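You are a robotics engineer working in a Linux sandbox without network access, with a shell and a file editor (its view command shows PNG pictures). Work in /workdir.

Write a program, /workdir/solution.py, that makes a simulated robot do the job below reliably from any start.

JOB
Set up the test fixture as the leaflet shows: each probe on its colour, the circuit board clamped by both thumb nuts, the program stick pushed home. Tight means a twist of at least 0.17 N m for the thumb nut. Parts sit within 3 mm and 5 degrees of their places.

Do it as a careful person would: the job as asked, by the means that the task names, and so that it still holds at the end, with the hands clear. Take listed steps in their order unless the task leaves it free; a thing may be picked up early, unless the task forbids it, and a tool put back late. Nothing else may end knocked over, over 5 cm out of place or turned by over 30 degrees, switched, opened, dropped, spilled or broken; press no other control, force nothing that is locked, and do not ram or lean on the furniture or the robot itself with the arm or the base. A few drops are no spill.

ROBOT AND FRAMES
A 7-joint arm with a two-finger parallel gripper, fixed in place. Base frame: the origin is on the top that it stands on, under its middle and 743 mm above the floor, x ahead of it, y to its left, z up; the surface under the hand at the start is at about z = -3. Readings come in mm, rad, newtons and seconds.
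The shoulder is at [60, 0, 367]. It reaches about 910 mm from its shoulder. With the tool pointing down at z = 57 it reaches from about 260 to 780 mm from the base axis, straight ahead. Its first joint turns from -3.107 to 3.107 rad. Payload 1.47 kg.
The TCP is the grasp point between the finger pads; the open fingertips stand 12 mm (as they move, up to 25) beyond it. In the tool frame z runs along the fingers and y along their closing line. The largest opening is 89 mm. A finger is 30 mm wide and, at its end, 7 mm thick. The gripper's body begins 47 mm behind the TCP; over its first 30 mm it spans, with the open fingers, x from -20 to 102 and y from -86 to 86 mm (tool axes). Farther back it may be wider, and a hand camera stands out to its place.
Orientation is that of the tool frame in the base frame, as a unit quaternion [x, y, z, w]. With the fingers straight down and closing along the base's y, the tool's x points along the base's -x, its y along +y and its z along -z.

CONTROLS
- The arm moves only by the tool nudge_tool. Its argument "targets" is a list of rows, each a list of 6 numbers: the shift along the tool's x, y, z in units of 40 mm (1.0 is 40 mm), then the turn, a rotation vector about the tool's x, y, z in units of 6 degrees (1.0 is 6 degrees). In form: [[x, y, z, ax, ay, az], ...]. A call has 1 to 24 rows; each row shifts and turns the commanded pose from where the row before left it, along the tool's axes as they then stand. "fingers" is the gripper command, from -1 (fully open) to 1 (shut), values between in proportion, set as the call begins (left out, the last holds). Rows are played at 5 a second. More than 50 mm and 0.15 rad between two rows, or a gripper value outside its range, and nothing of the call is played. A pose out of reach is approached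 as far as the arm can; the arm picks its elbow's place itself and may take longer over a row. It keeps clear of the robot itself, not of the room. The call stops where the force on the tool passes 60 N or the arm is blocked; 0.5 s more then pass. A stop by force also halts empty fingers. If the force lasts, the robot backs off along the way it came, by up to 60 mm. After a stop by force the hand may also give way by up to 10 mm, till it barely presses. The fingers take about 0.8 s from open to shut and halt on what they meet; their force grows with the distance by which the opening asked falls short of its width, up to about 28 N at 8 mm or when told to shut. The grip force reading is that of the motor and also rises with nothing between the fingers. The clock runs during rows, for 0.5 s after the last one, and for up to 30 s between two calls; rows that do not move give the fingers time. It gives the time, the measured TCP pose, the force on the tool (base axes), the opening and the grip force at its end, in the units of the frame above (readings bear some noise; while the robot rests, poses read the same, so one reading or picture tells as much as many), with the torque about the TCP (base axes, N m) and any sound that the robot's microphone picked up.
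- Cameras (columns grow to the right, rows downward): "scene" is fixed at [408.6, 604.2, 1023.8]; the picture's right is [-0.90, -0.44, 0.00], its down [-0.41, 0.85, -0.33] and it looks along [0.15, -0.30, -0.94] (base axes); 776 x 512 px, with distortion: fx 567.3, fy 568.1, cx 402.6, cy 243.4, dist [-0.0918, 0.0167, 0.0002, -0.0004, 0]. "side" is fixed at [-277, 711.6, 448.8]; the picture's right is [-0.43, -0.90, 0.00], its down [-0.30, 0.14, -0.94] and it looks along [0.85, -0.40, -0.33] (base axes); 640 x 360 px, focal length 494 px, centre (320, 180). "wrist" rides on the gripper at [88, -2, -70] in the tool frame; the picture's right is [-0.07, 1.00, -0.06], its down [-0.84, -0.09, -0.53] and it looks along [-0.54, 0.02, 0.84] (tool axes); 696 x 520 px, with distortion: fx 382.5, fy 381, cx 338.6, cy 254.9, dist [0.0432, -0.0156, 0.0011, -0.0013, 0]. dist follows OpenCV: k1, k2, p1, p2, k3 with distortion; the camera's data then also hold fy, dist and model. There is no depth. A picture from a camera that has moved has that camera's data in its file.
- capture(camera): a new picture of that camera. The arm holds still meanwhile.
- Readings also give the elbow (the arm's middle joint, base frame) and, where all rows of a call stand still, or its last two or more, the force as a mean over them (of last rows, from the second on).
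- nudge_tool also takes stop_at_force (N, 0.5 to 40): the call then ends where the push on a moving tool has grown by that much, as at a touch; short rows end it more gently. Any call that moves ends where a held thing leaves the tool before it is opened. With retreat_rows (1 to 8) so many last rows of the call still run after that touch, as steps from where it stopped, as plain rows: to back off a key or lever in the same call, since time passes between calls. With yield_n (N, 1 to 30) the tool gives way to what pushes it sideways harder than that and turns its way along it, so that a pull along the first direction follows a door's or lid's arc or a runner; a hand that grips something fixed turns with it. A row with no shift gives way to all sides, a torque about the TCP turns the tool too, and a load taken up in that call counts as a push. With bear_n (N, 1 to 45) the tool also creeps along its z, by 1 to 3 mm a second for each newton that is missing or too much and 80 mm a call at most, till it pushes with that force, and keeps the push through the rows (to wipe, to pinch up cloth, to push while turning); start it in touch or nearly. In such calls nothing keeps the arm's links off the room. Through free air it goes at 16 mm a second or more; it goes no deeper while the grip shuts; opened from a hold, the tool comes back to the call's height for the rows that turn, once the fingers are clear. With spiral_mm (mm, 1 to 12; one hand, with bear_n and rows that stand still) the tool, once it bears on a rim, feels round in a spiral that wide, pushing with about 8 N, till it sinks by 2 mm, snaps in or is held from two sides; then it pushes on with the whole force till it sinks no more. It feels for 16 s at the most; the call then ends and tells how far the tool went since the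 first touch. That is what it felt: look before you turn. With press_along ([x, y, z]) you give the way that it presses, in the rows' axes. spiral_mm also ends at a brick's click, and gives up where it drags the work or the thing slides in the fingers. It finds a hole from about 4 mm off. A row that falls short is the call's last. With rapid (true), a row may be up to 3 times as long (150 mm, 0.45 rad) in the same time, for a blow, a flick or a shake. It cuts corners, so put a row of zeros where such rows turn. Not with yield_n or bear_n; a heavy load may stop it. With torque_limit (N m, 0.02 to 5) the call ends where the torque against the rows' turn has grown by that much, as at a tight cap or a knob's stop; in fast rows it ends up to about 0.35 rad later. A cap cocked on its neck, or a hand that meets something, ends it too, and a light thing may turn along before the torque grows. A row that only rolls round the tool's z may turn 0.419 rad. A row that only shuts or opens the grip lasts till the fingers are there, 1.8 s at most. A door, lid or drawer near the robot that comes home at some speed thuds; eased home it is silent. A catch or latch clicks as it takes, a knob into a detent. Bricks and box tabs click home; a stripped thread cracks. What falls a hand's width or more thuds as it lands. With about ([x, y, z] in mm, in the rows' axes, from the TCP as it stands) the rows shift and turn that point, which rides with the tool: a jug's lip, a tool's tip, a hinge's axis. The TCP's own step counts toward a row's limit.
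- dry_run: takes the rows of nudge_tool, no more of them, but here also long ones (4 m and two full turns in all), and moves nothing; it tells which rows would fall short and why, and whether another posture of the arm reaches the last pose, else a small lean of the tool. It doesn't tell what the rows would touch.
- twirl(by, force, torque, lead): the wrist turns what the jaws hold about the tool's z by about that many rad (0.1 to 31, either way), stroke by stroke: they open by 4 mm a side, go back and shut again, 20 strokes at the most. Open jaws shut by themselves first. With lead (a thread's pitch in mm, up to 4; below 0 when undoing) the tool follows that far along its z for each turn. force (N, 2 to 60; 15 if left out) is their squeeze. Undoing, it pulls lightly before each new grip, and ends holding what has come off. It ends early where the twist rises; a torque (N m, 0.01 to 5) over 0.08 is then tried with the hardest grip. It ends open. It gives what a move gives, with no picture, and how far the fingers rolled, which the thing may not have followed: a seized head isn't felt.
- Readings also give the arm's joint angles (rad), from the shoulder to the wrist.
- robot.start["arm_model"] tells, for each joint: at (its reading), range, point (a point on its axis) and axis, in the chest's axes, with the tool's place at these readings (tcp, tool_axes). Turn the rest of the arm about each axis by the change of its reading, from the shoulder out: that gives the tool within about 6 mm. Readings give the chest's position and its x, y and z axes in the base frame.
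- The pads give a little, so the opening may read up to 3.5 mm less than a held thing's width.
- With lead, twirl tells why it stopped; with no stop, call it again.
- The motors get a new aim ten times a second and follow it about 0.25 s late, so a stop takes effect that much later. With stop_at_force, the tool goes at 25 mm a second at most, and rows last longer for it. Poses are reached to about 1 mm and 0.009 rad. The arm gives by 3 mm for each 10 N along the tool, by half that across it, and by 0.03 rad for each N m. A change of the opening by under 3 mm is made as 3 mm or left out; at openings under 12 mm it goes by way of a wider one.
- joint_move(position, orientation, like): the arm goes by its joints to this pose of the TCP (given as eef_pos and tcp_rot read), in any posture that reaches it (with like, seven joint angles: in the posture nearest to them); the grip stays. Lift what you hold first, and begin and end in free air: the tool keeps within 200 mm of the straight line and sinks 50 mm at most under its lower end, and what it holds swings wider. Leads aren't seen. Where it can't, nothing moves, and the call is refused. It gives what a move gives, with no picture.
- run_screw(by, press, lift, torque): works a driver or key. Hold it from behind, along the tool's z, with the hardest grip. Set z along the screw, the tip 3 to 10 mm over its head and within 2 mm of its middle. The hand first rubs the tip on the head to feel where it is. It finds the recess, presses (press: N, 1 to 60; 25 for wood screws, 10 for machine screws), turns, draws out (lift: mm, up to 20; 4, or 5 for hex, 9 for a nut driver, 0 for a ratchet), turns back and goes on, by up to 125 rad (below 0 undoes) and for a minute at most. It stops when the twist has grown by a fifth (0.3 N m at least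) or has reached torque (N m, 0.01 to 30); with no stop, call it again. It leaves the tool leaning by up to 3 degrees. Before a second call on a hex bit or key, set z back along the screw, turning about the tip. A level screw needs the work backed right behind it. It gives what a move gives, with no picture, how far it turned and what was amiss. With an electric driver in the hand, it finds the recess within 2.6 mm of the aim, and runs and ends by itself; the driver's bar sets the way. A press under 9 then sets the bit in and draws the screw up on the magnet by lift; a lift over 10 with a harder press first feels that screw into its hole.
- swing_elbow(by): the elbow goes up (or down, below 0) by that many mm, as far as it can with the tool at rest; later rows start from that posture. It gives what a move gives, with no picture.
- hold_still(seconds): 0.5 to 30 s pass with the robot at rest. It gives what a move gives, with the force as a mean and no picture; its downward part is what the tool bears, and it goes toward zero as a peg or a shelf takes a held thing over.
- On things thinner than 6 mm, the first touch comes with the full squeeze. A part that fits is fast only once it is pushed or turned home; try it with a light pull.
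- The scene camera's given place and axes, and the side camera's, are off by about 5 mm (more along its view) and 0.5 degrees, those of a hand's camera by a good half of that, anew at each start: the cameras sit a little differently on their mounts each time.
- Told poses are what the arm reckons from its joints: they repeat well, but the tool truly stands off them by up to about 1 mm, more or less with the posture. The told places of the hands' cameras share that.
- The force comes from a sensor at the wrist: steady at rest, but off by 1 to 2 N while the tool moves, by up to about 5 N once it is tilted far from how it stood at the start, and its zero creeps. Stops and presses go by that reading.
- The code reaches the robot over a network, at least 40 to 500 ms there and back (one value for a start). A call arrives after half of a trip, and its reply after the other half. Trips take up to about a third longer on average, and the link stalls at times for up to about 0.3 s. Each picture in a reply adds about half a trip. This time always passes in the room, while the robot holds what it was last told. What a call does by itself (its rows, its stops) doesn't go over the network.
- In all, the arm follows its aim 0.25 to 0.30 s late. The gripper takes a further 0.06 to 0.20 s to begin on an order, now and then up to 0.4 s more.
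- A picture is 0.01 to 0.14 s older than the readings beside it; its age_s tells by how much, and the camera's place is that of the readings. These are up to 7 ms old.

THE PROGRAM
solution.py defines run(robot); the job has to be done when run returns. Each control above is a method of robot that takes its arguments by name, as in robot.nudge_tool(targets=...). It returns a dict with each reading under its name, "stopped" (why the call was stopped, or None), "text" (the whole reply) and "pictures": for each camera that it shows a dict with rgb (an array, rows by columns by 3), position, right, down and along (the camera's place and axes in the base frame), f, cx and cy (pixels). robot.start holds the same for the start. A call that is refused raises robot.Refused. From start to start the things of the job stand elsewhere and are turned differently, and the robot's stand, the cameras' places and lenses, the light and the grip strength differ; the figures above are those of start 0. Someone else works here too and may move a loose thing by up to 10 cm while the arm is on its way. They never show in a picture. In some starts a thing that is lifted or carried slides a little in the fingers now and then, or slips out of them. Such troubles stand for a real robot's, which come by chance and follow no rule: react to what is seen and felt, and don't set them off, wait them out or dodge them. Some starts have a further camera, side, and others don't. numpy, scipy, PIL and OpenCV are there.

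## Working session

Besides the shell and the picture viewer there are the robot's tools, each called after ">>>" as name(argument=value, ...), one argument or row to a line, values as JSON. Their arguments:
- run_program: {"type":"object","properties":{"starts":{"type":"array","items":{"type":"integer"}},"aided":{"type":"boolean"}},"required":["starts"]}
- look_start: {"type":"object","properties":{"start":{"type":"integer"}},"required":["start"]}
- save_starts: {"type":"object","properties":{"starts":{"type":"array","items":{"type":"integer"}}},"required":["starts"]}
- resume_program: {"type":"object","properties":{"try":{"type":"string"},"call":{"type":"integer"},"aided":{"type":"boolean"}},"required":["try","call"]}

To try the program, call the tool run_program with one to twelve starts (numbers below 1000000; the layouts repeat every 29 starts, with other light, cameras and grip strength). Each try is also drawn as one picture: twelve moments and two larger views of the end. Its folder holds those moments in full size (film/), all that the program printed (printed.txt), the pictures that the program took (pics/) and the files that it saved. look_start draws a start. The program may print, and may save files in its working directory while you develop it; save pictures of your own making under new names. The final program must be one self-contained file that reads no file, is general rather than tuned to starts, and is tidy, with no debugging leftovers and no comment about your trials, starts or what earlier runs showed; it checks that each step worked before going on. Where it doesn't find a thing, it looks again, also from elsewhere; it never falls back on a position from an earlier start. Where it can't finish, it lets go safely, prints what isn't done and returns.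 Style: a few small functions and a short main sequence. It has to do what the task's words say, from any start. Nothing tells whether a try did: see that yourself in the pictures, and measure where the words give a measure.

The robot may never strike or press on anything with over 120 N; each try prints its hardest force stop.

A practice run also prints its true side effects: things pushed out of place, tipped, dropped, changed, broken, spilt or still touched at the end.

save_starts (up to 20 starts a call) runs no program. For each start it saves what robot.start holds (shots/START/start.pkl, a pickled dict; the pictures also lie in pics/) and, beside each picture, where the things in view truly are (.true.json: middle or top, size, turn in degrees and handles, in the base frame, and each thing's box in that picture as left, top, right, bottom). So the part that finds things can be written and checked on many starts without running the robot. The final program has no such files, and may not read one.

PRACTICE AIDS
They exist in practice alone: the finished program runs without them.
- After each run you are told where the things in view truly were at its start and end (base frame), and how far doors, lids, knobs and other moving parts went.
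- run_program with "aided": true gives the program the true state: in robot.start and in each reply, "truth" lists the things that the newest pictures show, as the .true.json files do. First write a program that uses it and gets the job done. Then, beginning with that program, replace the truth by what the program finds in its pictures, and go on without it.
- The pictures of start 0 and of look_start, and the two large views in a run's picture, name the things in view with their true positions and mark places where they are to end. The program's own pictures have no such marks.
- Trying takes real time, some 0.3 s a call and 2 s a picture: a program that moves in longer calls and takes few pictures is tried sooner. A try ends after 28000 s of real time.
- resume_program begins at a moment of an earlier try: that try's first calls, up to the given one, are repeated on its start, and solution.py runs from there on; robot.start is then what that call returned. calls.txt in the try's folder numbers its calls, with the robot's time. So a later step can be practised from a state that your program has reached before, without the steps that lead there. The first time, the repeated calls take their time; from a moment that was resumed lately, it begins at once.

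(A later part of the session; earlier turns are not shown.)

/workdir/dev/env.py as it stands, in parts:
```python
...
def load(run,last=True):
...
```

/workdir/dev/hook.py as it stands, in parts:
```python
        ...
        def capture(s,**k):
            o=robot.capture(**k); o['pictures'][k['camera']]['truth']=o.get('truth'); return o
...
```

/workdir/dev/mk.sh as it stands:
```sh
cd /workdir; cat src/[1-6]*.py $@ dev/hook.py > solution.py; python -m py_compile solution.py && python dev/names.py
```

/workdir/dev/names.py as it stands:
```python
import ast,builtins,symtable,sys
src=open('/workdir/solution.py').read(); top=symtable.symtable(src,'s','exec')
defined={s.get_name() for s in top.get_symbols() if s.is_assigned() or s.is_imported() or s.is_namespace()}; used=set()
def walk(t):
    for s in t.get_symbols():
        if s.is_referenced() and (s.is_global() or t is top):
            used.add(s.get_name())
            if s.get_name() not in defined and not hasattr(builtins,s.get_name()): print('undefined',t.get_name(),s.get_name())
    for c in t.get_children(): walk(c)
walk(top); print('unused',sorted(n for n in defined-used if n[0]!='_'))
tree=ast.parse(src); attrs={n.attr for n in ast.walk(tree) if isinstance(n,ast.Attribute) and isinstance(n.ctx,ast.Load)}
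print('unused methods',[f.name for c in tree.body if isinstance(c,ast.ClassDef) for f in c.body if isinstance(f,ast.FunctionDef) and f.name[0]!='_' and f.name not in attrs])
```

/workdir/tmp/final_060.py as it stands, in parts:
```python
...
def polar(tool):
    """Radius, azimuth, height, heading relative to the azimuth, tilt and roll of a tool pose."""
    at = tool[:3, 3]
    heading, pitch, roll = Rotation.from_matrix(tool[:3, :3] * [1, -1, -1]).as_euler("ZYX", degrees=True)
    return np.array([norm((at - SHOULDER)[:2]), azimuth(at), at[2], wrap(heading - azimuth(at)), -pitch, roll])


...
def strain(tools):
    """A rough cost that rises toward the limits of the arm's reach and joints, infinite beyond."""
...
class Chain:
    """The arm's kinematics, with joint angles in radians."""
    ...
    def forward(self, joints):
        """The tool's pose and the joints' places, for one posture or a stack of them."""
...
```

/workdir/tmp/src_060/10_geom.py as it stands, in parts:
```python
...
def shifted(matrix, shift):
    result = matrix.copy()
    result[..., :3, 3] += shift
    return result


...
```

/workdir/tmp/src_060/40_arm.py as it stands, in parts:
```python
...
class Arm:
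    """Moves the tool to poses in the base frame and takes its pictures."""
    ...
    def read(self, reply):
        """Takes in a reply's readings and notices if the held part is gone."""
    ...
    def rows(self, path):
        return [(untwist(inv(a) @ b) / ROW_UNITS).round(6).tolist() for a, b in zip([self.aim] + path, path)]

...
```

>>> run_program(
  starts=[1074,1075,1076,1077,1078,1079,1080,1081,1082,1083],
)

```text
start 1074: the program ran to its end; ended at 1632 s after 960 calls; force stops 0; side effects: none; picture: runs/060_start1074/film.png
truly, at the start (base frame, mm): red probe middle [655.0, 255.0, 19.0], turned -27.0 degrees; yellow probe middle [697.0, 177.0, 21.0], turned -87.0 degrees; blue probe middle [651.0, 180.0, 21.0], turned 70.0 degrees; blue probe middle [793.0, 219.0, 21.0], turned -18.0 degrees; red probe middle [701.0, 227.0, 21.0], turned -140.0 degrees; yellow probe middle [743.0, 173.0, 21.0], turned -36.0 degrees; locating pin middle [747.0, 223.0, 25.0], turned 74.0 degrees; locating pin middle [789.0, 169.0, 25.0], turned 26.0 degrees; spacer sleeve middle [472.0, -4.0, 10.0], turned -160.0 degrees; spacer sleeve middle [346.0, 27.0, 10.0], turned -81.0 degrees; carrier plate middle [712.0, 38.0, 18.0], turned 152.0 degrees; circuit board middle [249.0, 70.0, 22.0], turned 38.0 degrees; clamp bridge middle [285.0, 169.0, 16.0], turned -10.0 degrees; thumb nut middle [471.0, 225.0, 11.0], turned -48.0 degrees; thumb nut middle [375.0, 285.0, 11.0], turned -94.0 degrees; program stick middle [290.0, 300.0, 9.0], turned 22.0 degrees
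truly, at the end (base frame, mm): locating pin middle [525.0, 87.0, 35.0], turned 14.0 degrees; spacer sleeve middle [407.0, 76.0, 34.0], turned -93.0 degrees; carrier plate middle [475.0, 71.0, 44.0], turned 176.0 degrees; circuit board middle [476.0, 71.0, 52.0], turned 176.0 degrees; clamp bridge middle [476.0, 71.0, 61.0], turned -4.0 degrees; thumb nut middle [408.0, 77.0, 81.0], turned -32.0 degrees; thumb nut middle [543.0, 66.0, 81.0], turned -11.0 degrees; program stick middle [418.0, 129.0, 40.0], turned -4.0 degrees; fixture base middle [477.0, 84.0, 44.0], turned 175.0 degrees; test fixture pallet middle [481.0, 134.0, 4.0], turned 175.0 degrees; test fixture leaflet middle [550.0, -187.0, 124.0], turned 163.0 degrees
Setback: the spacer sleeve has been moved
The fixture is set up.

start 1075: the program ran to its end; ended at 1399 s after 890 calls; force stops 0; side effects: none; picture: runs/060_start1075/film.png
truly, at the start (base frame, mm): red probe middle [660.0, 175.0, 23.0], turned 51.0 degrees; yellow probe middle [664.0, 225.0, 23.0], turned -97.0 degrees; blue probe middle [792.0, 138.0, 21.0], turned -6.0 degrees; blue probe middle [756.0, 218.0, 23.0], turned 105.0 degrees; red probe middle [706.0, 172.0, 23.0], turned -10.0 degrees; yellow probe middle [752.0, 169.0, 23.0], turned -179.0 degrees; locating pin middle [710.0, 222.0, 27.0], turned 123.0 degrees; locating pin middle [802.0, 215.0, 27.0], turned -43.0 degrees; spacer sleeve middle [558.0, 206.0, 13.0], turned 80.0 degrees; spacer sleeve middle [414.0, 262.0, 13.0], turned -2.0 degrees; carrier plate middle [719.0, 41.0, 20.0], turned -17.0 degrees; circuit board middle [249.0, 38.0, 24.0], turned -62.0 degrees; clamp bridge middle [264.0, 152.0, 19.0], turned -7.0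 degrees; thumb nut middle [387.0, 282.0, 13.0], turned 18.0 degrees; thumb nut middle [367.0, 217.0, 13.0], turned 22.0 degrees; program stick middle [299.0, 106.0, 12.0], turned 171.0 degrees
truly, at the end (base frame, mm): red probe middle [509.0, 44.0, 33.0], turned 49.0 degrees; yellow probe middle [481.0, 46.0, 33.0], turned -87.0 degrees; blue probe middle [512.0, 74.0, 33.0], turned 1.0 degrees; blue probe middle [454.0, 48.0, 33.0], turned -110.0 degrees; red probe middle [484.0, 76.0, 33.0], turned -10.0 degrees; yellow probe middle [456.0, 78.0, 33.0], turned 161.0 degrees; locating pin middle [532.0, 77.0, 37.0], turned 83.0 degrees; locating pin middle [436.0, 56.0, 37.0], turned 104.0 degrees; spacer sleeve middle [415.0, 66.0, 36.0], turned 87.0 degrees; spacer sleeve middle [550.0, 56.0, 36.0], turned 9.0 degrees; carrier plate middle [482.0, 61.0, 46.0], turned 176.0 degrees; circuit board middle [483.0, 61.0, 55.0], turned 176.0 degrees; clamp bridge middle [483.0, 60.0, 63.0], turned -4.0 degrees; thumb nut middle [415.0, 66.0, 83.0], turned 26.0 degrees; thumb nut middle [550.0, 56.0, 83.0], turned 109.0 degrees; program stick middle [425.0, 119.0, 42.0], turned -5.0 degrees
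Setback: the spacer sleeve is not where it was seen
The fixture is set up.

start 1076: the program ran to its end; ended at 1680 s after 826 calls; force stops 0; side effects: none; picture: runs/060_start1076/film.png
truly, at the start (base frame, mm): red probe middle [743.0, 297.0, 27.0], turned -14.0 degrees; yellow probe middle [697.0, 297.0, 27.0], turned -7.0 degrees; blue probe middle [697.0, 247.0, 27.0], turned -91.0 degrees; blue probe middle [789.0, 297.0, 27.0], turned 55.0 degrees; red probe middle [789.0, 247.0, 27.0], turned -150.0 degrees; yellow probe middle [743.0, 247.0, 27.0], turned 9.0 degrees; locating pin middle [651.0, 297.0, 31.0], turned -57.0 degrees; locating pin middle [651.0, 247.0, 31.0], turned 132.0 degrees; spacer sleeve middle [511.0, 298.0, 16.0], turned -135.0 degrees; spacer sleeve middle [344.0, 237.0, 16.0], turned 92.0 degrees; carrier plate middle [716.0, 109.0, 24.0], turned -11.0 degrees; circuit board middle [262.0, 104.0, 28.0], turned -153.0 degrees; clamp bridge middle [259.0, 183.0, 22.0], turned 4.0 degrees; thumb nut middle [433.0, 322.0, 17.0], turned 60.0 degrees; thumb nut middle [367.0, 294.0, 17.0], turned 146.0 degrees; program stick middle [238.0, 240.0, 15.0], turned -136.0 degrees
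truly, at the end (base frame, mm): red probe middle [511.0, 108.0, 37.0], turned -25.0 degrees; yellow probe middle [482.0, 108.0, 37.0], turned -11.0 degrees; blue probe middle [455.0, 108.0, 37.0], turned -149.0 degrees; blue probe middle [510.0, 138.0, 37.0], turned 77.0 degrees; red probe middle [483.0, 138.0, 37.0], turned -145.0 degrees; yellow probe middle [454.0, 138.0, 37.0], turned 8.0 degrees; locating pin middle [436.0, 114.0, 41.0], turned 65.0 degrees; locating pin middle [530.0, 142.0, 41.0], turned 176.0 degrees; spacer sleeve middle [414.0, 123.0, 40.0], turned -168.0 degrees; spacer sleeve middle [551.0, 123.0, 40.0], turned 34.0 degrees; carrier plate middle [482.0, 123.0, 50.0], turned -180.0 degrees; circuit board middle [482.0, 122.0, 58.0], turned -180.0 degrees; clamp bridge middle [483.0, 123.0, 67.0], turned 0.0 degrees; thumb nut middle [550.0, 123.0, 87.0], turned 147.0 degrees; thumb nut middle [414.0, 123.0, 87.0], turned 165.0 degrees; program stick middle [420.0, 176.0, 46.0], turned 0.0 degrees
The fixture is set up.

start 1077: the program ran to its end; ended at 1697 s after 877 calls; force stops 0; side effects: none; picture: runs/060_start1077/film.png
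truly, at the start (base frame, mm): red probe middle [713.0, 190.0, 22.0], turned -52.0 degrees; yellow probe middle [803.0, 254.0, 21.0], turned 126.0 degrees; blue probe middle [718.0, 240.0, 22.0], turned 174.0 degrees; blue probe middle [675.0, 266.0, 22.0], turned 113.0 degrees; red probe middle [667.0, 195.0, 22.0], turned -75.0 degrees; yellow probe middle [759.0, 186.0, 22.0], turned -54.0 degrees; locating pin middle [804.0, 181.0, 26.0], turned 142.0 degrees; locating pin middle [763.0, 236.0, 26.0], turned -165.0 degrees; spacer sleeve middle [591.0, 267.0, 11.0], turned 11.0 degrees; spacer sleeve middle [368.0, 72.0, 11.0], turned -90.0 degrees; carrier plate middle [727.0, 52.0, 19.0], turned -170.0 degrees; circuit board middle [263.0, 83.0, 23.0], turned 51.0 degrees; clamp bridge middle [302.0, 205.0, 17.0], turned 157.0 degrees; thumb nut middle [472.0, 294.0, 12.0], turned 95.0 degrees; thumb nut middle [425.0, 281.0, 12.0], turned -15.0 degrees; program stick middle [295.0, 311.0, 10.0], turned -24.0 degrees
truly, at the end (base frame, mm): red probe middle [491.0, 102.0, 32.0], turned -52.0 degrees; yellow probe middle [488.0, 72.0, 32.0], turned 139.0 degrees; blue probe middle [518.0, 100.0, 32.0], turned 175.0 degrees; blue probe middle [460.0, 75.0, 32.0], turned 92.0 degrees; red probe middle [515.0, 70.0, 32.0], turned -85.0 degrees; yellow probe middle [462.0, 105.0, 32.0], turned -77.0 degrees; locating pin middle [539.0, 101.0, 36.0], turned 106.0 degrees; locating pin middle [443.0, 82.0, 36.0], turned -17.0 degrees; spacer sleeve middle [556.0, 81.0, 35.0], turned -41.0 degrees; spacer sleeve middle [422.0, 94.0, 35.0], turned -102.0 degrees; carrier plate middle [489.0, 87.0, 45.0], turned 174.0 degrees; circuit board middle [490.0,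 86.0, 53.0], turned 174.0 degrees; clamp bridge middle [489.0, 86.0, 62.0], turned 174.0 degrees; thumb nut middle [557.0, 80.0, 82.0], turned -170.0 degrees; thumb nut middle [421.0, 94.0, 82.0], turned -1.0 degrees; program stick middle [433.0, 146.0, 41.0], turned -7.0 degrees
The fixture is set up.

start 1078: the program ran to its end; ended at 3544 s after 2111 calls; force stops 0; side effects: none; picture: runs/060_start1078/film.png
truly, at the start (base frame, mm): red probe middle [505.0, 448.0, 27.0], turned 108.0 degrees; yellow probe middle [541.0, 477.0, 27.0], turned 84.0 degrees; blue probe middle [612.0, 536.0, 27.0], turned 150.0 degrees; blue probe middle [537.0, 409.0, 27.0], turned 165.0 degrees; red probe middle [576.0, 506.0, 27.0], turned -112.0 degrees; yellow probe middle [644.0, 497.0, 27.0], turned -39.0 degrees; locating pin middle [608.0, 468.0, 31.0], turned -47.0 degrees; locating pin middle [573.0, 439.0, 31.0], turned -86.0 degrees; spacer sleeve middle [404.0, 336.0, 16.0], turned 127.0 degrees; spacer sleeve middle [450.0, 40.0, 5.0], turned 33.0 degrees; carrier plate middle [671.0, 347.0, 24.0], turned -134.0 degrees; circuit board middle [319.0, 43.0, 27.0], turned -141.0 degrees; clamp bridge middle [256.0, 119.0, 22.0], turned 29.0 degrees; thumb nut middle [331.0, 275.0, 17.0], turned 149.0 degrees; thumb nut middle [284.0, 212.0, 17.0], turned -154.0 degrees; program stick middle [258.0, 173.0, 15.0], turned 112.0 degrees
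truly, at the end (base frame, mm): red probe middle [518.0, 215.0, 37.0], turned 90.0 degrees; yellow probe middle [496.0, 197.0, 37.0], turned 114.0 degrees; blue probe middle [499.0, 238.0, 36.0], turned 138.0 degrees; blue probe middle [475.0, 179.0, 36.0], turned 148.0 degrees; red probe middle [477.0, 220.0, 37.0], turned -122.0 degrees; yellow probe middle [456.0, 202.0, 37.0], turned -176.0 degrees; locating pin middle [457.0, 172.0, 41.0], turned 67.0 degrees; locating pin middle [511.0, 254.0, 41.0], turned -24.0 degrees; spacer sleeve middle [539.0, 252.0, 40.0], turned 101.0 degrees; spacer sleeve middle [436.0, 164.0, 40.0], turned -32.0 degrees; carrier plate middle [487.0, 208.0, 49.0], turned -140.0 degrees; circuit board middle [487.0, 209.0, 58.0], turned -140.0 degrees; clamp bridge middle [487.0, 208.0, 66.0], turned 40.0 degrees; thumb nut middle [539.0, 252.0, 87.0], turned -168.0 degrees; thumb nut middle [435.0, 165.0, 87.0], turned -144.0 degrees; program stick middle [405.0, 209.0, 46.0], turned 41.0 degrees
Setback: there is no clear way for the arm
Setback: there is no clear way for the arm
Setback: the spacer sleeve did not go in
Setback: the spacer sleeve did not go in
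Setback: the spacer sleeve did not go in
Setback: the spacer sleeve did not go in
Setback: the spacer sleeve did not go in
Setback: the spacer sleeve did not go in
Setback: there is no clear way for the arm
The fixture is set up.

start 1079: the program ran to its end; ended at 1215 s after 813 calls; force stops 0; side effects: none; picture: runs/060_start1079/film.png
truly, at the start (base frame, mm): red probe middle [790.0, 239.0, 26.0], turned 57.0 degrees; yellow probe middle [744.0, 245.0, 26.0], turned 28.0 degrees; blue probe middle [784.0, 190.0, 26.0], turned 105.0 degrees; blue probe middle [693.0, 200.0, 26.0], turned 173.0 degrees; red probe middle [706.0, 275.0, 24.0], turned 102.0 degrees; yellow probe middle [739.0, 195.0, 26.0], turned 109.0 degrees; locating pin middle [653.0, 255.0, 30.0], turned -91.0 degrees; locating pin middle [647.0, 205.0, 30.0], turned 119.0 degrees; spacer sleeve middle [597.0, 257.0, 15.0], turned 143.0 degrees; spacer sleeve middle [443.0, 253.0, 15.0], turned 30.0 degrees; carrier plate middle [704.0, 66.0, 23.0], turned -33.0 degrees; circuit board middle [225.0, 94.0, 27.0], turned -177.0 degrees; clamp bridge middle [253.0, 203.0, 21.0], turned -1.0 degrees; thumb nut middle [403.0, 296.0, 16.0], turned 158.0 degrees; thumb nut middle [353.0, 238.0, 16.0], turned -167.0 degrees; program stick middle [311.0, 151.0, 14.0], turned -175.0 degrees
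truly, at the end (base frame, mm): red probe middle [470.0, 116.0, 36.0], turned 58.0 degrees; yellow probe middle [442.0, 120.0, 36.0], turned 161.0 degrees; blue probe middle [497.0, 113.0, 36.0], turned 107.0 degrees; blue probe middle [438.0, 90.0, 36.0], turned 165.0 degrees; red probe middle [494.0, 83.0, 36.0], turned 88.0 degrees; yellow probe middle [466.0, 87.0, 36.0], turned 109.0 degrees; locating pin middle [421.0, 98.0, 40.0], turned 28.0 degrees; locating pin middle [518.0, 115.0, 40.0], turned 166.0 degrees; spacer sleeve middle [535.0, 93.0, 39.0], turned 88.0 degrees; spacer sleeve middle [400.0, 109.0, 39.0], turned -22.0 degrees; carrier plate middle [468.0, 101.0, 49.0], turned 173.0 degrees; circuit board middle [468.0, 101.0, 57.0], turned 173.0 degrees; clamp bridge middle [468.0, 101.0, 66.0], turned -7.0 degrees; thumb nut middle [535.0, 94.0, 86.0], turned -112.0 degrees; thumb nut middle [400.0, 109.0, 86.0], turned -154.0 degrees; program stick middle [412.0, 161.0, 45.0], turned -7.0 degrees
The fixture is set up.

start 1080: the program ran to its end; ended at 1523 s after 929 calls; force stops 0; side effects: none; picture: runs/060_start1080/film.png
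truly, at the start (base frame, mm): red probe middle [786.0, 167.0, 27.0], turned -14.0 degrees; yellow probe middle [673.0, 194.0, 27.0], turned -111.0 degrees; blue probe middle [827.0, 113.0, 27.0], turned 60.0 degrees; blue probe middle [736.0, 121.0, 27.0], turned 175.0 degrees; red probe middle [740.0, 171.0, 27.0], turned 84.0 degrees; yellow probe middle [695.0, 103.0, 27.0], turned 61.0 degrees; locating pin middle [832.0, 163.0, 32.0], turned 146.0 degrees; locating pin middle [781.0, 117.0, 32.0], turned 5.0 degrees; spacer sleeve middle [484.0, 213.0, 17.0], turned -79.0 degrees; spacer sleeve middle [446.0, -50.0, 17.0], turned -99.0 degrees; carrier plate middle [751.0, -15.0, 25.0], turned -168.0 degrees; circuit board middle [273.0, 28.0, 28.0], turned 6.0 degrees; clamp bridge middle [281.0, 112.0, 23.0], turned -10.0 degrees; thumb nut middle [385.0, 209.0, 18.0], turned 39.0 degrees; thumb nut middle [389.0, 149.0, 18.0], turned 43.0 degrees; program stick middle [302.0, 237.0, 16.0], turned -151.0 degrees
truly, at the end (base frame, mm): red probe middle [514.0, 32.0, 37.0], turned -22.0 degrees; yellow probe middle [486.0, 34.0, 37.0], turned -6.0 degrees; blue probe middle [542.0, 30.0, 37.0], turned 70.0 degrees; blue probe middle [484.0, 4.0, 37.0], turned 169.0 degrees; red probe middle [539.0, 0.0, 37.0], turned 75.0 degrees; yellow probe middle [512.0, 2.0, 37.0], turned 92.0 degrees; locating pin middle [562.0, 32.0, 42.0], turned 91.0 degrees; locating pin middle [466.0, 12.0, 42.0], turned -38.0 degrees; spacer sleeve middle [581.0, 11.0, 41.0], turned -130.0 degrees; spacer sleeve middle [445.0, 23.0, 41.0], turned -150.0 degrees; carrier plate middle [512.0, 17.0, 50.0], turned 175.0 degrees; circuit board middle [513.0, 16.0, 59.0],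 turned 175.0 degrees; clamp bridge middle [513.0, 17.0, 67.0], turned -5.0 degrees; thumb nut middle [445.0, 23.0, 88.0], turned 45.0 degrees; thumb nut middle [580.0, 11.0, 88.0], turned 138.0 degrees; program stick middle [455.0, 75.0, 47.0], turned -5.0 degrees
Setback: the yellow probe slipped out of the fingers
The fixture is set up.

start 1081: the program ran to its end; ended at 1631 s after 955 calls; force stops 0; side effects: none; picture: runs/060_start1081/film.png
truly, at the start (base frame, mm): red probe middle [660.0, 143.0, 21.0], turned 82.0 degrees; yellow probe middle [754.0, 188.0, 21.0], turned 82.0 degrees; blue probe middle [800.0, 186.0, 21.0], turned 158.0 degrees; blue probe middle [706.0, 140.0, 21.0], turned -57.0 degrees; red probe middle [798.0, 136.0, 21.0], turned 81.0 degrees; yellow probe middle [711.0, 218.0, 19.0], turned -34.0 degrees; locating pin middle [662.0, 193.0, 25.0], turned 177.0 degrees; locating pin middle [757.0, 111.0, 23.0], turned -115.0 degrees; spacer sleeve middle [352.0, 36.0, 11.0], turned -81.0 degrees; spacer sleeve middle [521.0, 209.0, 11.0], turned 14.0 degrees; carrier plate middle [724.0, 2.0, 18.0], turned -15.0 degrees; circuit board middle [252.0, 1.0, 22.0], turned -40.0 degrees; clamp bridge middle [261.0, 118.0, 17.0], turned 121.0 degrees; thumb nut middle [443.0, 208.0, 11.0], turned -76.0 degrees; thumb nut middle [357.0, 225.0, 11.0], turned -105.0 degrees; program stick middle [270.0, 230.0, 10.0], turned 60.0 degrees
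truly, at the end (base frame, mm): red probe middle [514.0, -5.0, 31.0], turned 66.0 degrees; yellow probe middle [459.0, 27.0, 31.0], turned 80.0 degrees; blue probe middle [515.0, 25.0, 31.0], turned 156.0 degrees; blue probe middle [458.0, -3.0, 31.0], turned -38.0 degrees; red probe middle [488.0, 26.0, 31.0], turned 82.0 degrees; yellow probe middle [486.0, -4.0, 31.0], turned -10.0 degrees; locating pin middle [535.0, 28.0, 35.0], turned -129.0 degrees; locating pin middle [440.0, 4.0, 35.0], turned -9.0 degrees; spacer sleeve middle [419.0, 13.0, 34.0], turned -125.0 degrees; spacer sleeve middle [555.0, 9.0, 34.0], turned -37.0 degrees; carrier plate middle [487.0, 11.0, 44.0], turned 178.0 degrees; circuit board middle [487.0, 11.0, 53.0], turned 178.0 degrees; clamp bridge middle [486.0, 10.0, 61.0], turned 178.0 degrees; thumb nut middle [419.0, 14.0, 81.0], turned -77.0 degrees; thumb nut middle [555.0, 9.0, 81.0], turned -14.0 degrees; program stick middle [426.0, 66.0, 40.0], turned -2.0 degrees
Setback: the carrier plate slipped out of the fingers
The fixture is set up.

start 1082: the program ran to its end; ended at 1399 s after 857 calls; force stops 0; side effects: none; picture: runs/060_start1082/film.png
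truly, at the start (base frame, mm): red probe middle [393.0, -131.0, 29.0], turned -105.0 degrees; yellow probe middle [461.0, -131.0, 29.0], turned -12.0 degrees; blue probe middle [424.0, -97.0, 29.0], turned -125.0 degrees; blue probe middle [399.0, -199.0, 29.0], turned 58.0 degrees; red probe middle [430.0, -165.0, 29.0], turned -173.0 degrees; yellow probe middle [362.0, -165.0, 29.0], turned 48.0 degrees; locating pin middle [387.0, -244.0, 33.0], turned 13.0 degrees; locating pin middle [331.0, -199.0, 33.0], turned -121.0 degrees; spacer sleeve middle [619.0, 88.0, 18.0], turned -43.0 degrees; spacer sleeve middle [447.0, 259.0, 8.0], turned 51.0 degrees; carrier plate middle [283.0, -55.0, 26.0], turned 16.0 degrees; circuit board middle [575.0, 292.0, 30.0], turned -92.0 degrees; clamp bridge middle [660.0, 239.0, 24.0], turned -117.0 degrees; thumb nut middle [637.0, 29.0, 19.0], turned 143.0 degrees; thumb nut middle [671.0, 152.0, 19.0], turned -10.0 degrees; program stick middle [730.0, 143.0, 17.0], turned -60.0 degrees
truly, at the end (base frame, mm): red probe middle [454.0, 98.0, 39.0], turned -59.0 degrees; yellow probe middle [433.0, 119.0, 39.0], turned 99.0 degrees; blue probe middle [451.0, 139.0, 39.0], turned -41.0 degrees; blue probe middle [436.0, 78.0, 39.0], turned 118.0 degrees; red probe middle [413.0, 98.0, 39.0], turned -119.0 degrees; yellow probe middle [474.0, 119.0, 39.0], turned 111.0 degrees; locating pin middle [468.0, 149.0, 43.0], turned 61.0 degrees; locating pin middle [425.0, 61.0, 43.0], turned -150.0 degrees; spacer sleeve middle [397.0, 59.0, 42.0], turned -45.0 degrees; spacer sleeve middle [489.0, 159.0, 42.0], turned -21.0 degrees; carrier plate middle [444.0, 109.0, 52.0], turned 47.0 degrees; circuit board middle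 [444.0, 109.0, 60.0], turned 47.0 degrees; clamp bridge middle [443.0, 108.0, 69.0], turned -133.0 degrees; thumb nut middle [490.0, 159.0, 89.0], turned -168.0 degrees; thumb nut middle [397.0, 59.0, 89.0], turned 101.0 degrees; program stick middle [524.0, 119.0, 48.0], turned -133.0 degrees
The fixture is set up.

start 1083: the program ran to its end; ended at 1475 s after 925 calls; force stops 0; side effects: none; picture: runs/060_start1083/film.png
truly, at the start (base frame, mm): red probe middle [662.0, 191.0, 24.0], turned -113.0 degrees; yellow probe middle [708.0, 189.0, 24.0], turned -144.0 degrees; blue probe middle [797.0, 133.0, 24.0], turned 45.0 degrees; blue probe middle [754.0, 186.0, 24.0], turned -101.0 degrees; red probe middle [705.0, 139.0, 24.0], turned 175.0 degrees; yellow probe middle [751.0, 136.0, 24.0], turned -156.0 degrees; locating pin middle [800.0, 183.0, 28.0], turned -158.0 degrees; locating pin middle [659.0, 141.0, 28.0], turned 177.0 degrees; spacer sleeve middle [522.0, -79.0, 3.0], turned -178.0 degrees; spacer sleeve middle [468.0, 224.0, 14.0], turned -140.0 degrees; carrier plate middle [721.0, 0.0, 21.0], turned 178.0 degrees; circuit board middle [250.0, 20.0, 25.0], turned 177.0 degrees; clamp bridge middle [299.0, 119.0, 20.0], turned -165.0 degrees; thumb nut middle [465.0, 186.0, 14.0], turned 152.0 degrees; thumb nut middle [371.0, 226.0, 14.0], turned -166.0 degrees; program stick middle [298.0, 184.0, 13.0], turned 133.0 degrees
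truly, at the end (base frame, mm): red probe middle [513.0, 11.0, 34.0], turned -137.0 degrees; yellow probe middle [485.0, 13.0, 34.0], turned -126.0 degrees; blue probe middle [515.0, 41.0, 34.0], turned 46.0 degrees; blue probe middle [457.0, 14.0, 34.0], turned -98.0 degrees; red probe middle [486.0, 42.0, 34.0], turned 170.0 degrees; yellow probe middle [459.0, 44.0, 34.0], turned -158.0 degrees; locating pin middle [440.0, 21.0, 38.0], turned -9.0 degrees; locating pin middle [535.0, 44.0, 38.0], turned -128.0 degrees; spacer sleeve middle [418.0, 31.0, 38.0], turned -43.0 degrees; spacer sleeve middle [553.0, 24.0, 38.0], turned 130.0 degrees; carrier plate middle [486.0, 28.0, 47.0], turned 177.0 degrees; circuit board middle [486.0, 27.0, 56.0], turned 177.0 degrees; clamp bridge middle [486.0, 27.0, 64.0], turned 177.0 degrees; thumb nut middle [418.0, 31.0, 85.0], turned 166.0 degrees; thumb nut middle [554.0, 24.0, 85.0], turned -81.0 degrees; program stick middle [427.0, 84.0, 44.0], turned -3.0 degrees
Setback: the clamp bridge slipped out of the fingers
The fixture is set up.
```

View /workdir/runs/060_start1074/film.png

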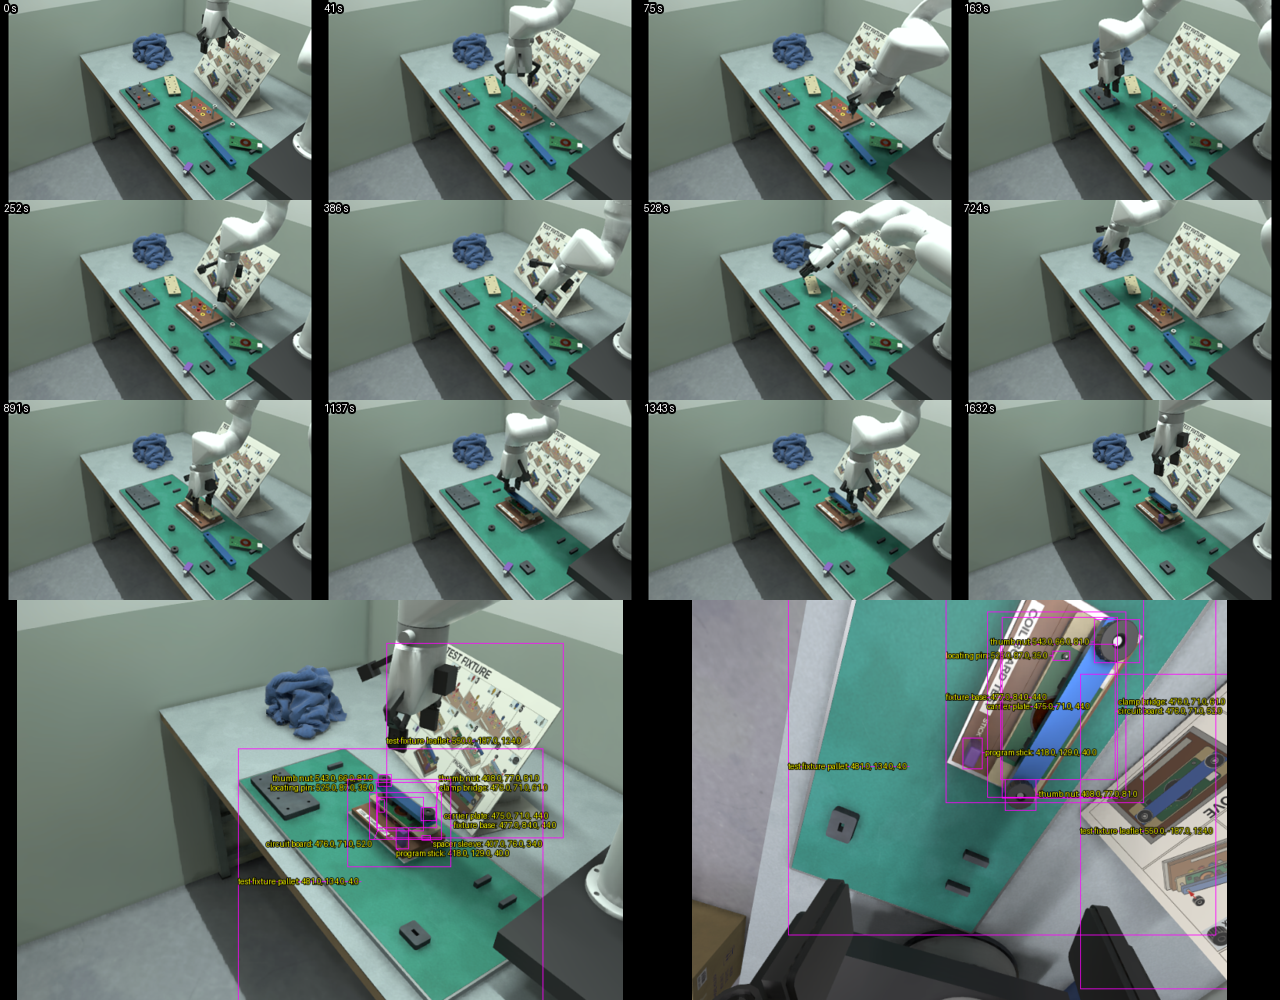

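```bash
cd /workdir; cat > dev/seq.py <<'EOF'
import sys
L=[l.split() for l in open(f'/workdir/runs/{sys.argv[1]}/calls.txt')]
a,b=int(sys.argv[2]),int(sys.argv[3])
t=[0]+[float(l[1]) for l in L]
s=''; c=0
for i,l in enumerate(L):
    k={'joint_move':'J','nudge_tool':'n','hold_still':'h','capture':'C','twirl':'TW'}.get(l[3],l[3])
    c+=k=='C'
    if k=='h' or not a<=i<b: continue
    d=t[i+1]-t[i]
    if k=='C': s+=f' C{c}[{l[0]}@{t[i+1]:.0f}]'+('\n' if ' n' in s.split('\n')[-1] else '')
    else: s+=f' {k}{d:.1f}' if d>1.35 else ' '+k
print(s)
EOF
python dev/seq.py 060_start1078 380 900; cat dev/raw.py
```

```text
 J1.4 J2.2 J C66[385@552] J2.2 C67[388@556] n1.6 n1.8 n n1.6 n1.6 J2.2 C68[396@568]
 J2.4 C69[399@572] n1.8 n n n n n n n n n5.6 n1.8 n n3.1 n1.6 J C70[416@598]
 J1.5 C71[419@601] n31.8 J1.7 J2.8 J1.7 J1.7 J1.6 J C72[428@646]
 J31.2 J1.9 J1.8 J1.9 J1.8 J1.6 J1.6 J2.3 J1.7 J1.5 J1.4 J C73[442@697] J1.5 C74[445@700] n1.6 n2.1 n n n n n1.4 n1.8 J1.6 J2.0 J2.0 J C75[459@720]
 n3.0 n n27.7 n1.4 J1.9 J1.4 J1.5 J1.4 J1.5 C76[470@762]
 J28.0 J1.5 J1.5 J1.6 J1.5 J1.4 C77[478@799] J1.4 C78[481@802] n1.8 n2.0 n n n n n n n1.5 n1.6 J1.6 J1.8 J1.8 J1.8 J1.7 J1.7 J1.7 J1.8 J1.8 J C79[503@834]
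 J2.0 J J C80[508@840] n2.2 n n n n n n n5.5 n1.4 n n n n n n n n n n n n n n n n n n n n n n n n n n n n n n n n n n n n n n n n n12.8 n n n n n n n n n n n n n n n n n n n n n n n n n n n n n n n n n n n n n n n n n n12.9 n n n n n n n n n n n n n n n n n n n n n n n n n n n n n n n n n n n n n n n n n n12.8 n2.0 J1.8 J1.9 J1.6 J1.5 J1.6 J1.5 J1.6 J C81[653@1036]
 n3.1 n n1.9 n1.6 n1.6 J1.9 J1.8 C82[662@1051]
 J2.0 C83[665@1054] J1.8 C84[668@1058] J2.0 C85[671@1061] J1.8 C86[674@1064] J2.9 J2.0 C87[678@1071] J2.8 C88[681@1076] J2.3 J2.0 J1.9 C89[686@1083] J2.6 J1.6 C90[690@1089] J2.1 C91[693@1093] J2.3 C92[696@1096] J2.9 C93[699@1101] J1.9 C94[702@1104] J1.8 J1.5 C95[706@1109] J1.9 C96[709@1113] J1.7 C97[712@1116] n28.8 J1.9 J1.9 C98[717@1150]
 J1.4 C99[720@1153] n1.6 n1.9 n n n n1.4 n1.9 J1.9 J1.5 J1.5 n1.6 n n n n swing_elbow J1.9 J1.6 J1.7 J1.7 J1.7 J1.5 C100[744@1187]
 J1.8 J J C101[749@1193] n2.3 n n n n n n2.8 n n n n n n4.2 n n n n n n n n n n n n n n n n n n n n n n n n n n n n n n n n n n n n n n n n n n12.9 n n n n n n n n n n n n n n n n n n n n n n n n n n n n n n n n n n n n n n n n n n12.9 n1.8 J2.3 J1.6 J1.8 J1.9 J1.9 J2.0 J1.9 J C102[857@1341]
 n3.1 n n26.9 n1.5 J1.4 C103[864@1377]
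 J1.4 C104[867@1380] n1.5 n2.0 n n n n1.4 n1.8 J1.6 J1.8 J1.8 J1.7 J1.8 J1.7 J1.7 J1.7 J1.7 J C105[886@1408]
 J1.8 J1.4 J C106[891@1413] n2.4 n n n n n n5.5 n1.4 n
import sys,cv2,numpy as np
run,k=sys.argv[1],float(sys.argv[2]); ims=[]
for n in sys.argv[3].split(','):
    im=cv2.resize(cv2.imread(f'/workdir/runs/{run}/pics/{int(n):03d}_wrist.png'),None,fx=k,fy=k,interpolation=cv2.INTER_AREA); im=(255*(im/255)**.75).astype('u1')
    cv2.putText(im,n,(3,14),0,.5,(0,255,255),2); ims.append(im)
c=max(1,1400//ims[0].shape[1])
while len(ims)%c: ims.append(0*ims[0])
cv2.imwrite('/workdir/tmp/a.png',np.vstack([np.hstack(ims[i:i+c]) for i in range(0,len(ims),c)]))
```

```bash
cd /workdir; python dev/seq.py 060_start1074 480 640 | cut -c1-200; ls runs/060_start1074/pics | grep wrist.png | sed 's/_wrist.png//' | sed -n '85,112p' | tr '\n' ' '; echo; ls runs/060_start1078/pics | grep wrist.png | sed 's/_wrist.png//' | sed -n '70,82p' | tr '\n' ' '; cat > tmp/exp12.py <<'EOF'

def run(robot):
    print(robot.start['text'][:900])
    robot.capture(camera='wrist')
    print(robot.nudge_tool(targets=[[0.0]*6])['text'][:700])
EOF
sh dev/mk.sh tmp/exp12.py
```

```text
 J1.7 C76[483@691] J2.1 C77[486@694] J2.5 C78[489@698] J1.6 C79[492@702] J3.8 J2.0 C80[496@709] J2.5 J2.4 C81[500@715] J2.1 C82[503@719] J2.0 C83[506@722] J1.5 C84[509@726] J2.0 C85[512@729] J2.0 C86[
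 J1.9 J1.6 C91[533@763] n1.6 n2.2 n1.4 n1.8 n J1.6 J J C92[543@777]
 J1.4 C93[546@780] n2.0 n n n n n n5.6 n1.6 n n3.1 n1.6 J C94[560@802]
 J1.4 C95[563@805] J3.2 J1.7 C96[567@812] J1.6 C97[570@815] n1.8 n1.8 n n2.0 n1.8 J1.8 J2.4 C98[579@829]
 J1.6 C99[582@832] n2.6 n n n n n n2.1 n n n n n n n n1.6 n8.1 n n n n n n n n n n n n1.6 n17.1 n n n n n n n n1.9 n1.6 J1.4 C100[623@902]
 J1.6 C101[626@905] n3.0 J2.5 J2.7 C102[631@915]
 J1.7 C103[634@918] n1.9 n1.8 n n n n1.9
558 562 565 568 571 574 577 582 587 597 600 614 618 622 625 634 637 680 683 688 691 704 708 720 723 728 731 738 
1746 1749 1752 1756 1759 1762 1765 1768 1772 1775 1779 1784 1787 unused []
unused methods []
```

>>> resume_program(
  try="060_start1078",
  call=520,
  aided=true,
)

```text
start 1078: the program ran to its end; ended at 860 s after 2 calls; force stops 0; side effects: buffer is still touched; picture: runs/061_start1078/film.png
truly, at the start (base frame, mm): red probe middle [505.0, 448.0, 27.0], turned 108.0 degrees; yellow probe middle [541.0, 477.0, 27.0], turned 84.0 degrees; blue probe middle [612.0, 536.0, 27.0], turned 150.0 degrees; blue probe middle [537.0, 409.0, 27.0], turned 165.0 degrees; red probe middle [576.0, 506.0, 27.0], turned -112.0 degrees; yellow probe middle [644.0, 497.0, 27.0], turned -39.0 degrees; locating pin middle [608.0, 468.0, 31.0], turned -47.0 degrees; locating pin middle [573.0, 439.0, 31.0], turned -86.0 degrees; spacer sleeve middle [404.0, 336.0, 16.0], turned 127.0 degrees; spacer sleeve middle [450.0, 40.0, 5.0], turned 33.0 degrees; carrier plate middle [671.0, 347.0, 24.0], turned -134.0 degrees; circuit board middle [319.0, 43.0, 27.0], turned -141.0 degrees; clamp bridge middle [256.0, 119.0, 22.0], turned 29.0 degrees; thumb nut middle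 [331.0, 275.0, 17.0], turned 149.0 degrees; thumb nut middle [284.0, 212.0, 17.0], turned -154.0 degrees; program stick middle [258.0, 173.0, 15.0], turned 112.0 degrees
truly, at the end (base frame, mm): red probe middle [518.0, 215.0, 37.0], turned 90.0 degrees; yellow probe middle [496.0, 197.0, 37.0], turned 114.0 degrees; blue probe middle [499.0, 238.0, 37.0], turned 138.0 degrees; blue probe middle [474.0, 180.0, 37.0], turned 147.0 degrees; red probe middle [477.0, 221.0, 37.0], turned -122.0 degrees; yellow probe middle [456.0, 203.0, 37.0], turned -176.0 degrees; locating pin middle [457.0, 173.0, 41.0], turned 65.0 degrees; locating pin middle [512.0, 254.0, 41.0], turned -25.0 degrees; spacer sleeve middle [539.0, 252.0, 40.0], turned 98.0 degrees; spacer sleeve middle [434.0, 166.0, 74.0], turned -134.0 degrees; carrier plate middle [671.0, 347.0, 24.0], turned -134.0 degrees; circuit board middle [319.0, 43.0, 27.0], turned -141.0 degrees; clamp bridge middle [256.0, 119.0, 22.0], turned 29.0 degrees; thumb nut middle [331.0, 275.0, 17.0], turned 149.0 degrees; thumb nut middle [284.0, 212.0, 17.0], turned -154.0 degrees; program stick middle [258.0, 173.0, 15.0], turned 112.0 degrees
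clock: 858.3
eef_pos: [413.7, 173.7, 82.7]
tcp_rot: [0.832, -0.151, 0.525, 0.094]
wrist_force: [-0.8, -0.8, -0.3]
moment: [0.02, -0.05, 0.16]
width: 16.7
grasp_force: 27.5
joint angles: [1.332, 1.035, -0.14, 2.381, 1.452, -1.016, 0.312]
elbow: [132.8, 268.7, 472.1]
joints allow a turn about the tool's z of: [0.0, -3.316]
chest position: [0.0, -0.0, 366.9]
chest axes: [[1.0, 0.0, 0.0], [0.0, 1.0, 0.0], [0.0, 0.0, 1.0]]
clock: 859.8
eef_pos: [413.7, 173.7, 82.7]
tcp_rot: [0.832, -0.151, 0.525, 0.094]
wrist_force: [-0.9, -0.9, -0.2]
mean force: [-0.83, -0.84, -0.21]
moment: [0.03, -0.04, 0.18]
width: 16.7
grasp_force: 27.4
joint angles: [1.332, 1.035, -0.14, 2.381, 1.452, -1.016, 0.312]
elbow: [132.8, 268.7, 472.1]
joints allow a turn about the tool's z of: [0.0, -3.316]
chest position: [0.0, -0.0, 366.9]
chest axes: [[1.0, 0.0, 0.0], [0.0, 1.0, 0.0], [0.0, 0.0, 1.0]]
real 4 cpu 0 MB 98
```

```bash
cd /workdir; cp tmp/final_060.py solution.py
```

```text
(no output)
```

```bash
cd /workdir; cat > tmp/exp12.py <<'EOF'

def run(robot):
    arm=Arm.__new__(Arm); arm.robot=robot; arm.zero=np.zeros(3); arm.load=None; arm.snapped=False; arm.read(robot.start); arm.aim=arm.tool
    for d in ([0,0,-30],[0,0,30],[30,0,0],[-30,0,0],[0,30,0],[0,-30,0]):
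        print(d, robot.dry_run(targets=arm.rows([shifted(arm.aim,d)]))['text'][:420].replace('\n',' / '))
EOF
sh dev/mk.sh tmp/exp12.py; python dev/raw.py 060_start1074 0.65 634,637,680
```

```text
unused []
unused methods []
```

>>> resume_program(
  try="060_start1078",
  call=520,
  aided=true,
)

```text
start 1078: the program ran to its end; ended at 860 s after 6 calls; force stops 0; side effects: buffer is still touched; picture: runs/062_start1078/film.png
truly, at the start (base frame, mm): red probe middle [505.0, 448.0, 27.0], turned 108.0 degrees; yellow probe middle [541.0, 477.0, 27.0], turned 84.0 degrees; blue probe middle [612.0, 536.0, 27.0], turned 150.0 degrees; blue probe middle [537.0, 409.0, 27.0], turned 165.0 degrees; red probe middle [576.0, 506.0, 27.0], turned -112.0 degrees; yellow probe middle [644.0, 497.0, 27.0], turned -39.0 degrees; locating pin middle [608.0, 468.0, 31.0], turned -47.0 degrees; locating pin middle [573.0, 439.0, 31.0], turned -86.0 degrees; spacer sleeve middle [404.0, 336.0, 16.0], turned 127.0 degrees; spacer sleeve middle [450.0, 40.0, 5.0], turned 33.0 degrees; carrier plate middle [671.0, 347.0, 24.0], turned -134.0 degrees; circuit board middle [319.0, 43.0, 27.0], turned -141.0 degrees; clamp bridge middle [256.0, 119.0, 22.0], turned 29.0 degrees; thumb nut middle [331.0, 275.0, 17.0], turned 149.0 degrees; thumb nut middle [284.0, 212.0, 17.0], turned -154.0 degrees; program stick middle [258.0, 173.0, 15.0], turned 112.0 degrees
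truly, at the end (base frame, mm): red probe middle [518.0, 215.0, 37.0], turned 90.0 degrees; yellow probe middle [496.0, 197.0, 37.0], turned 114.0 degrees; blue probe middle [499.0, 238.0, 37.0], turned 138.0 degrees; blue probe middle [474.0, 180.0, 37.0], turned 147.0 degrees; red probe middle [477.0, 221.0, 37.0], turned -122.0 degrees; yellow probe middle [456.0, 203.0, 37.0], turned -176.0 degrees; locating pin middle [457.0, 173.0, 41.0], turned 65.0 degrees; locating pin middle [512.0, 254.0, 41.0], turned -25.0 degrees; spacer sleeve middle [539.0, 252.0, 40.0], turned 98.0 degrees; spacer sleeve middle [434.0, 166.0, 74.0], turned -134.0 degrees; carrier plate middle [671.0, 347.0, 24.0], turned -134.0 degrees; circuit board middle [319.0, 43.0, 27.0], turned -141.0 degrees; clamp bridge middle [256.0, 119.0, 22.0], turned 29.0 degrees; thumb nut middle [331.0, 275.0, 17.0], turned 149.0 degrees; thumb nut middle [284.0, 212.0, 17.0], turned -154.0 degrees; program stick middle [258.0, 173.0, 15.0], turned 112.0 degrees
[0, 0, -30] would fall short: row 1 (row 1: the arm would meet the robot's body; short by 30.0 mm and 0.0 rad; another posture of the arm reaches the last pose)
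[0, 0, 30] every row is in reach
[30, 0, 0] every row is in reach
[-30, 0, 0] would fall short: row 1 (row 1: the arm would meet the robot's body; short by 30.0 mm and 0.0 rad; another posture of the arm reaches the last pose)
[0, 30, 0] would fall short: row 1 (row 1: the arm would meet the robot's body; short by 30.0 mm and 0.0 rad; another posture of the arm reaches the last pose)
[0, -30, 0] would fall short: row 1 (row 1: the arm would meet the robot's body; short by 15.0 mm and 0.0 rad; another posture of the arm reaches the last pose)
real 4 cpu 0 MB 95
```

```bash
cd /workdir; cp tmp/final_060.py solution.py
```

```text
(no output)
```

View /workdir/tmp/a.png

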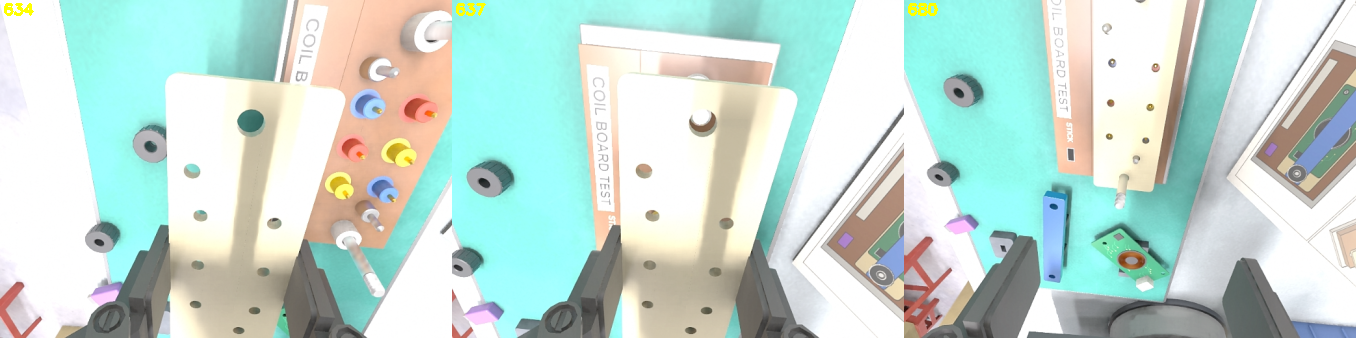

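```bash
cd /workdir; grep -n "STAND" src/*.py; python - <<'EOF'
import pickle,sys,numpy as np
sys.path.insert(0,'/workdir/tmp')
import final_060 as S
np.set_printoptions(precision=0,suppress=True)
st=pickle.load(open('shots/5/start.pkl','rb'))
c=S.Chain(st)
T,P=c.forward([1.332, 1.035, -0.14, 2.381, 1.452, -1.016, 0.312]); print(T[:3,3],P,S.polar(T),S.strain(T),S.strain(S.shifted(T,-34*S.UP)))
EOF
grep -h -o "STOP[^|]*robot's body[^|]*" runs/*/log.txt | cut -c1-20,110-260 | sort | uniq | head -30; grep -n "def bodies" -A22 src/50_bench.py
```

```text
src/20_parts.py:97:STAND = Shape([Solid(rectangle(275, 360, 10, 50), 0, 100), Solid(circle(175), 0, 20)])       # the robot's own
src/55_find.py:223:        around = [(STAND, np.eye(4))] + [(LEAFLET, place) for place in self.leaflets]
[414. 173.  83.] [[ 60.   0. 367.]
 [ 60.   0. 367.]
 [120. 245. 517.]
 [133. 269. 472.]
 [168. 240. 124.]
 [168. 240. 124.]
 [287. 220. 147.]] [394.  26.  83. -47.  65.  -0.] 4.0099749391139206 4.0099749391139206
STOP 728.40 stopped measured one (208.1 29.7 72.3 -26.3 -0.3 1.3) (0.6 0 0.1 3.1 0.7 0 -0.1) 
```

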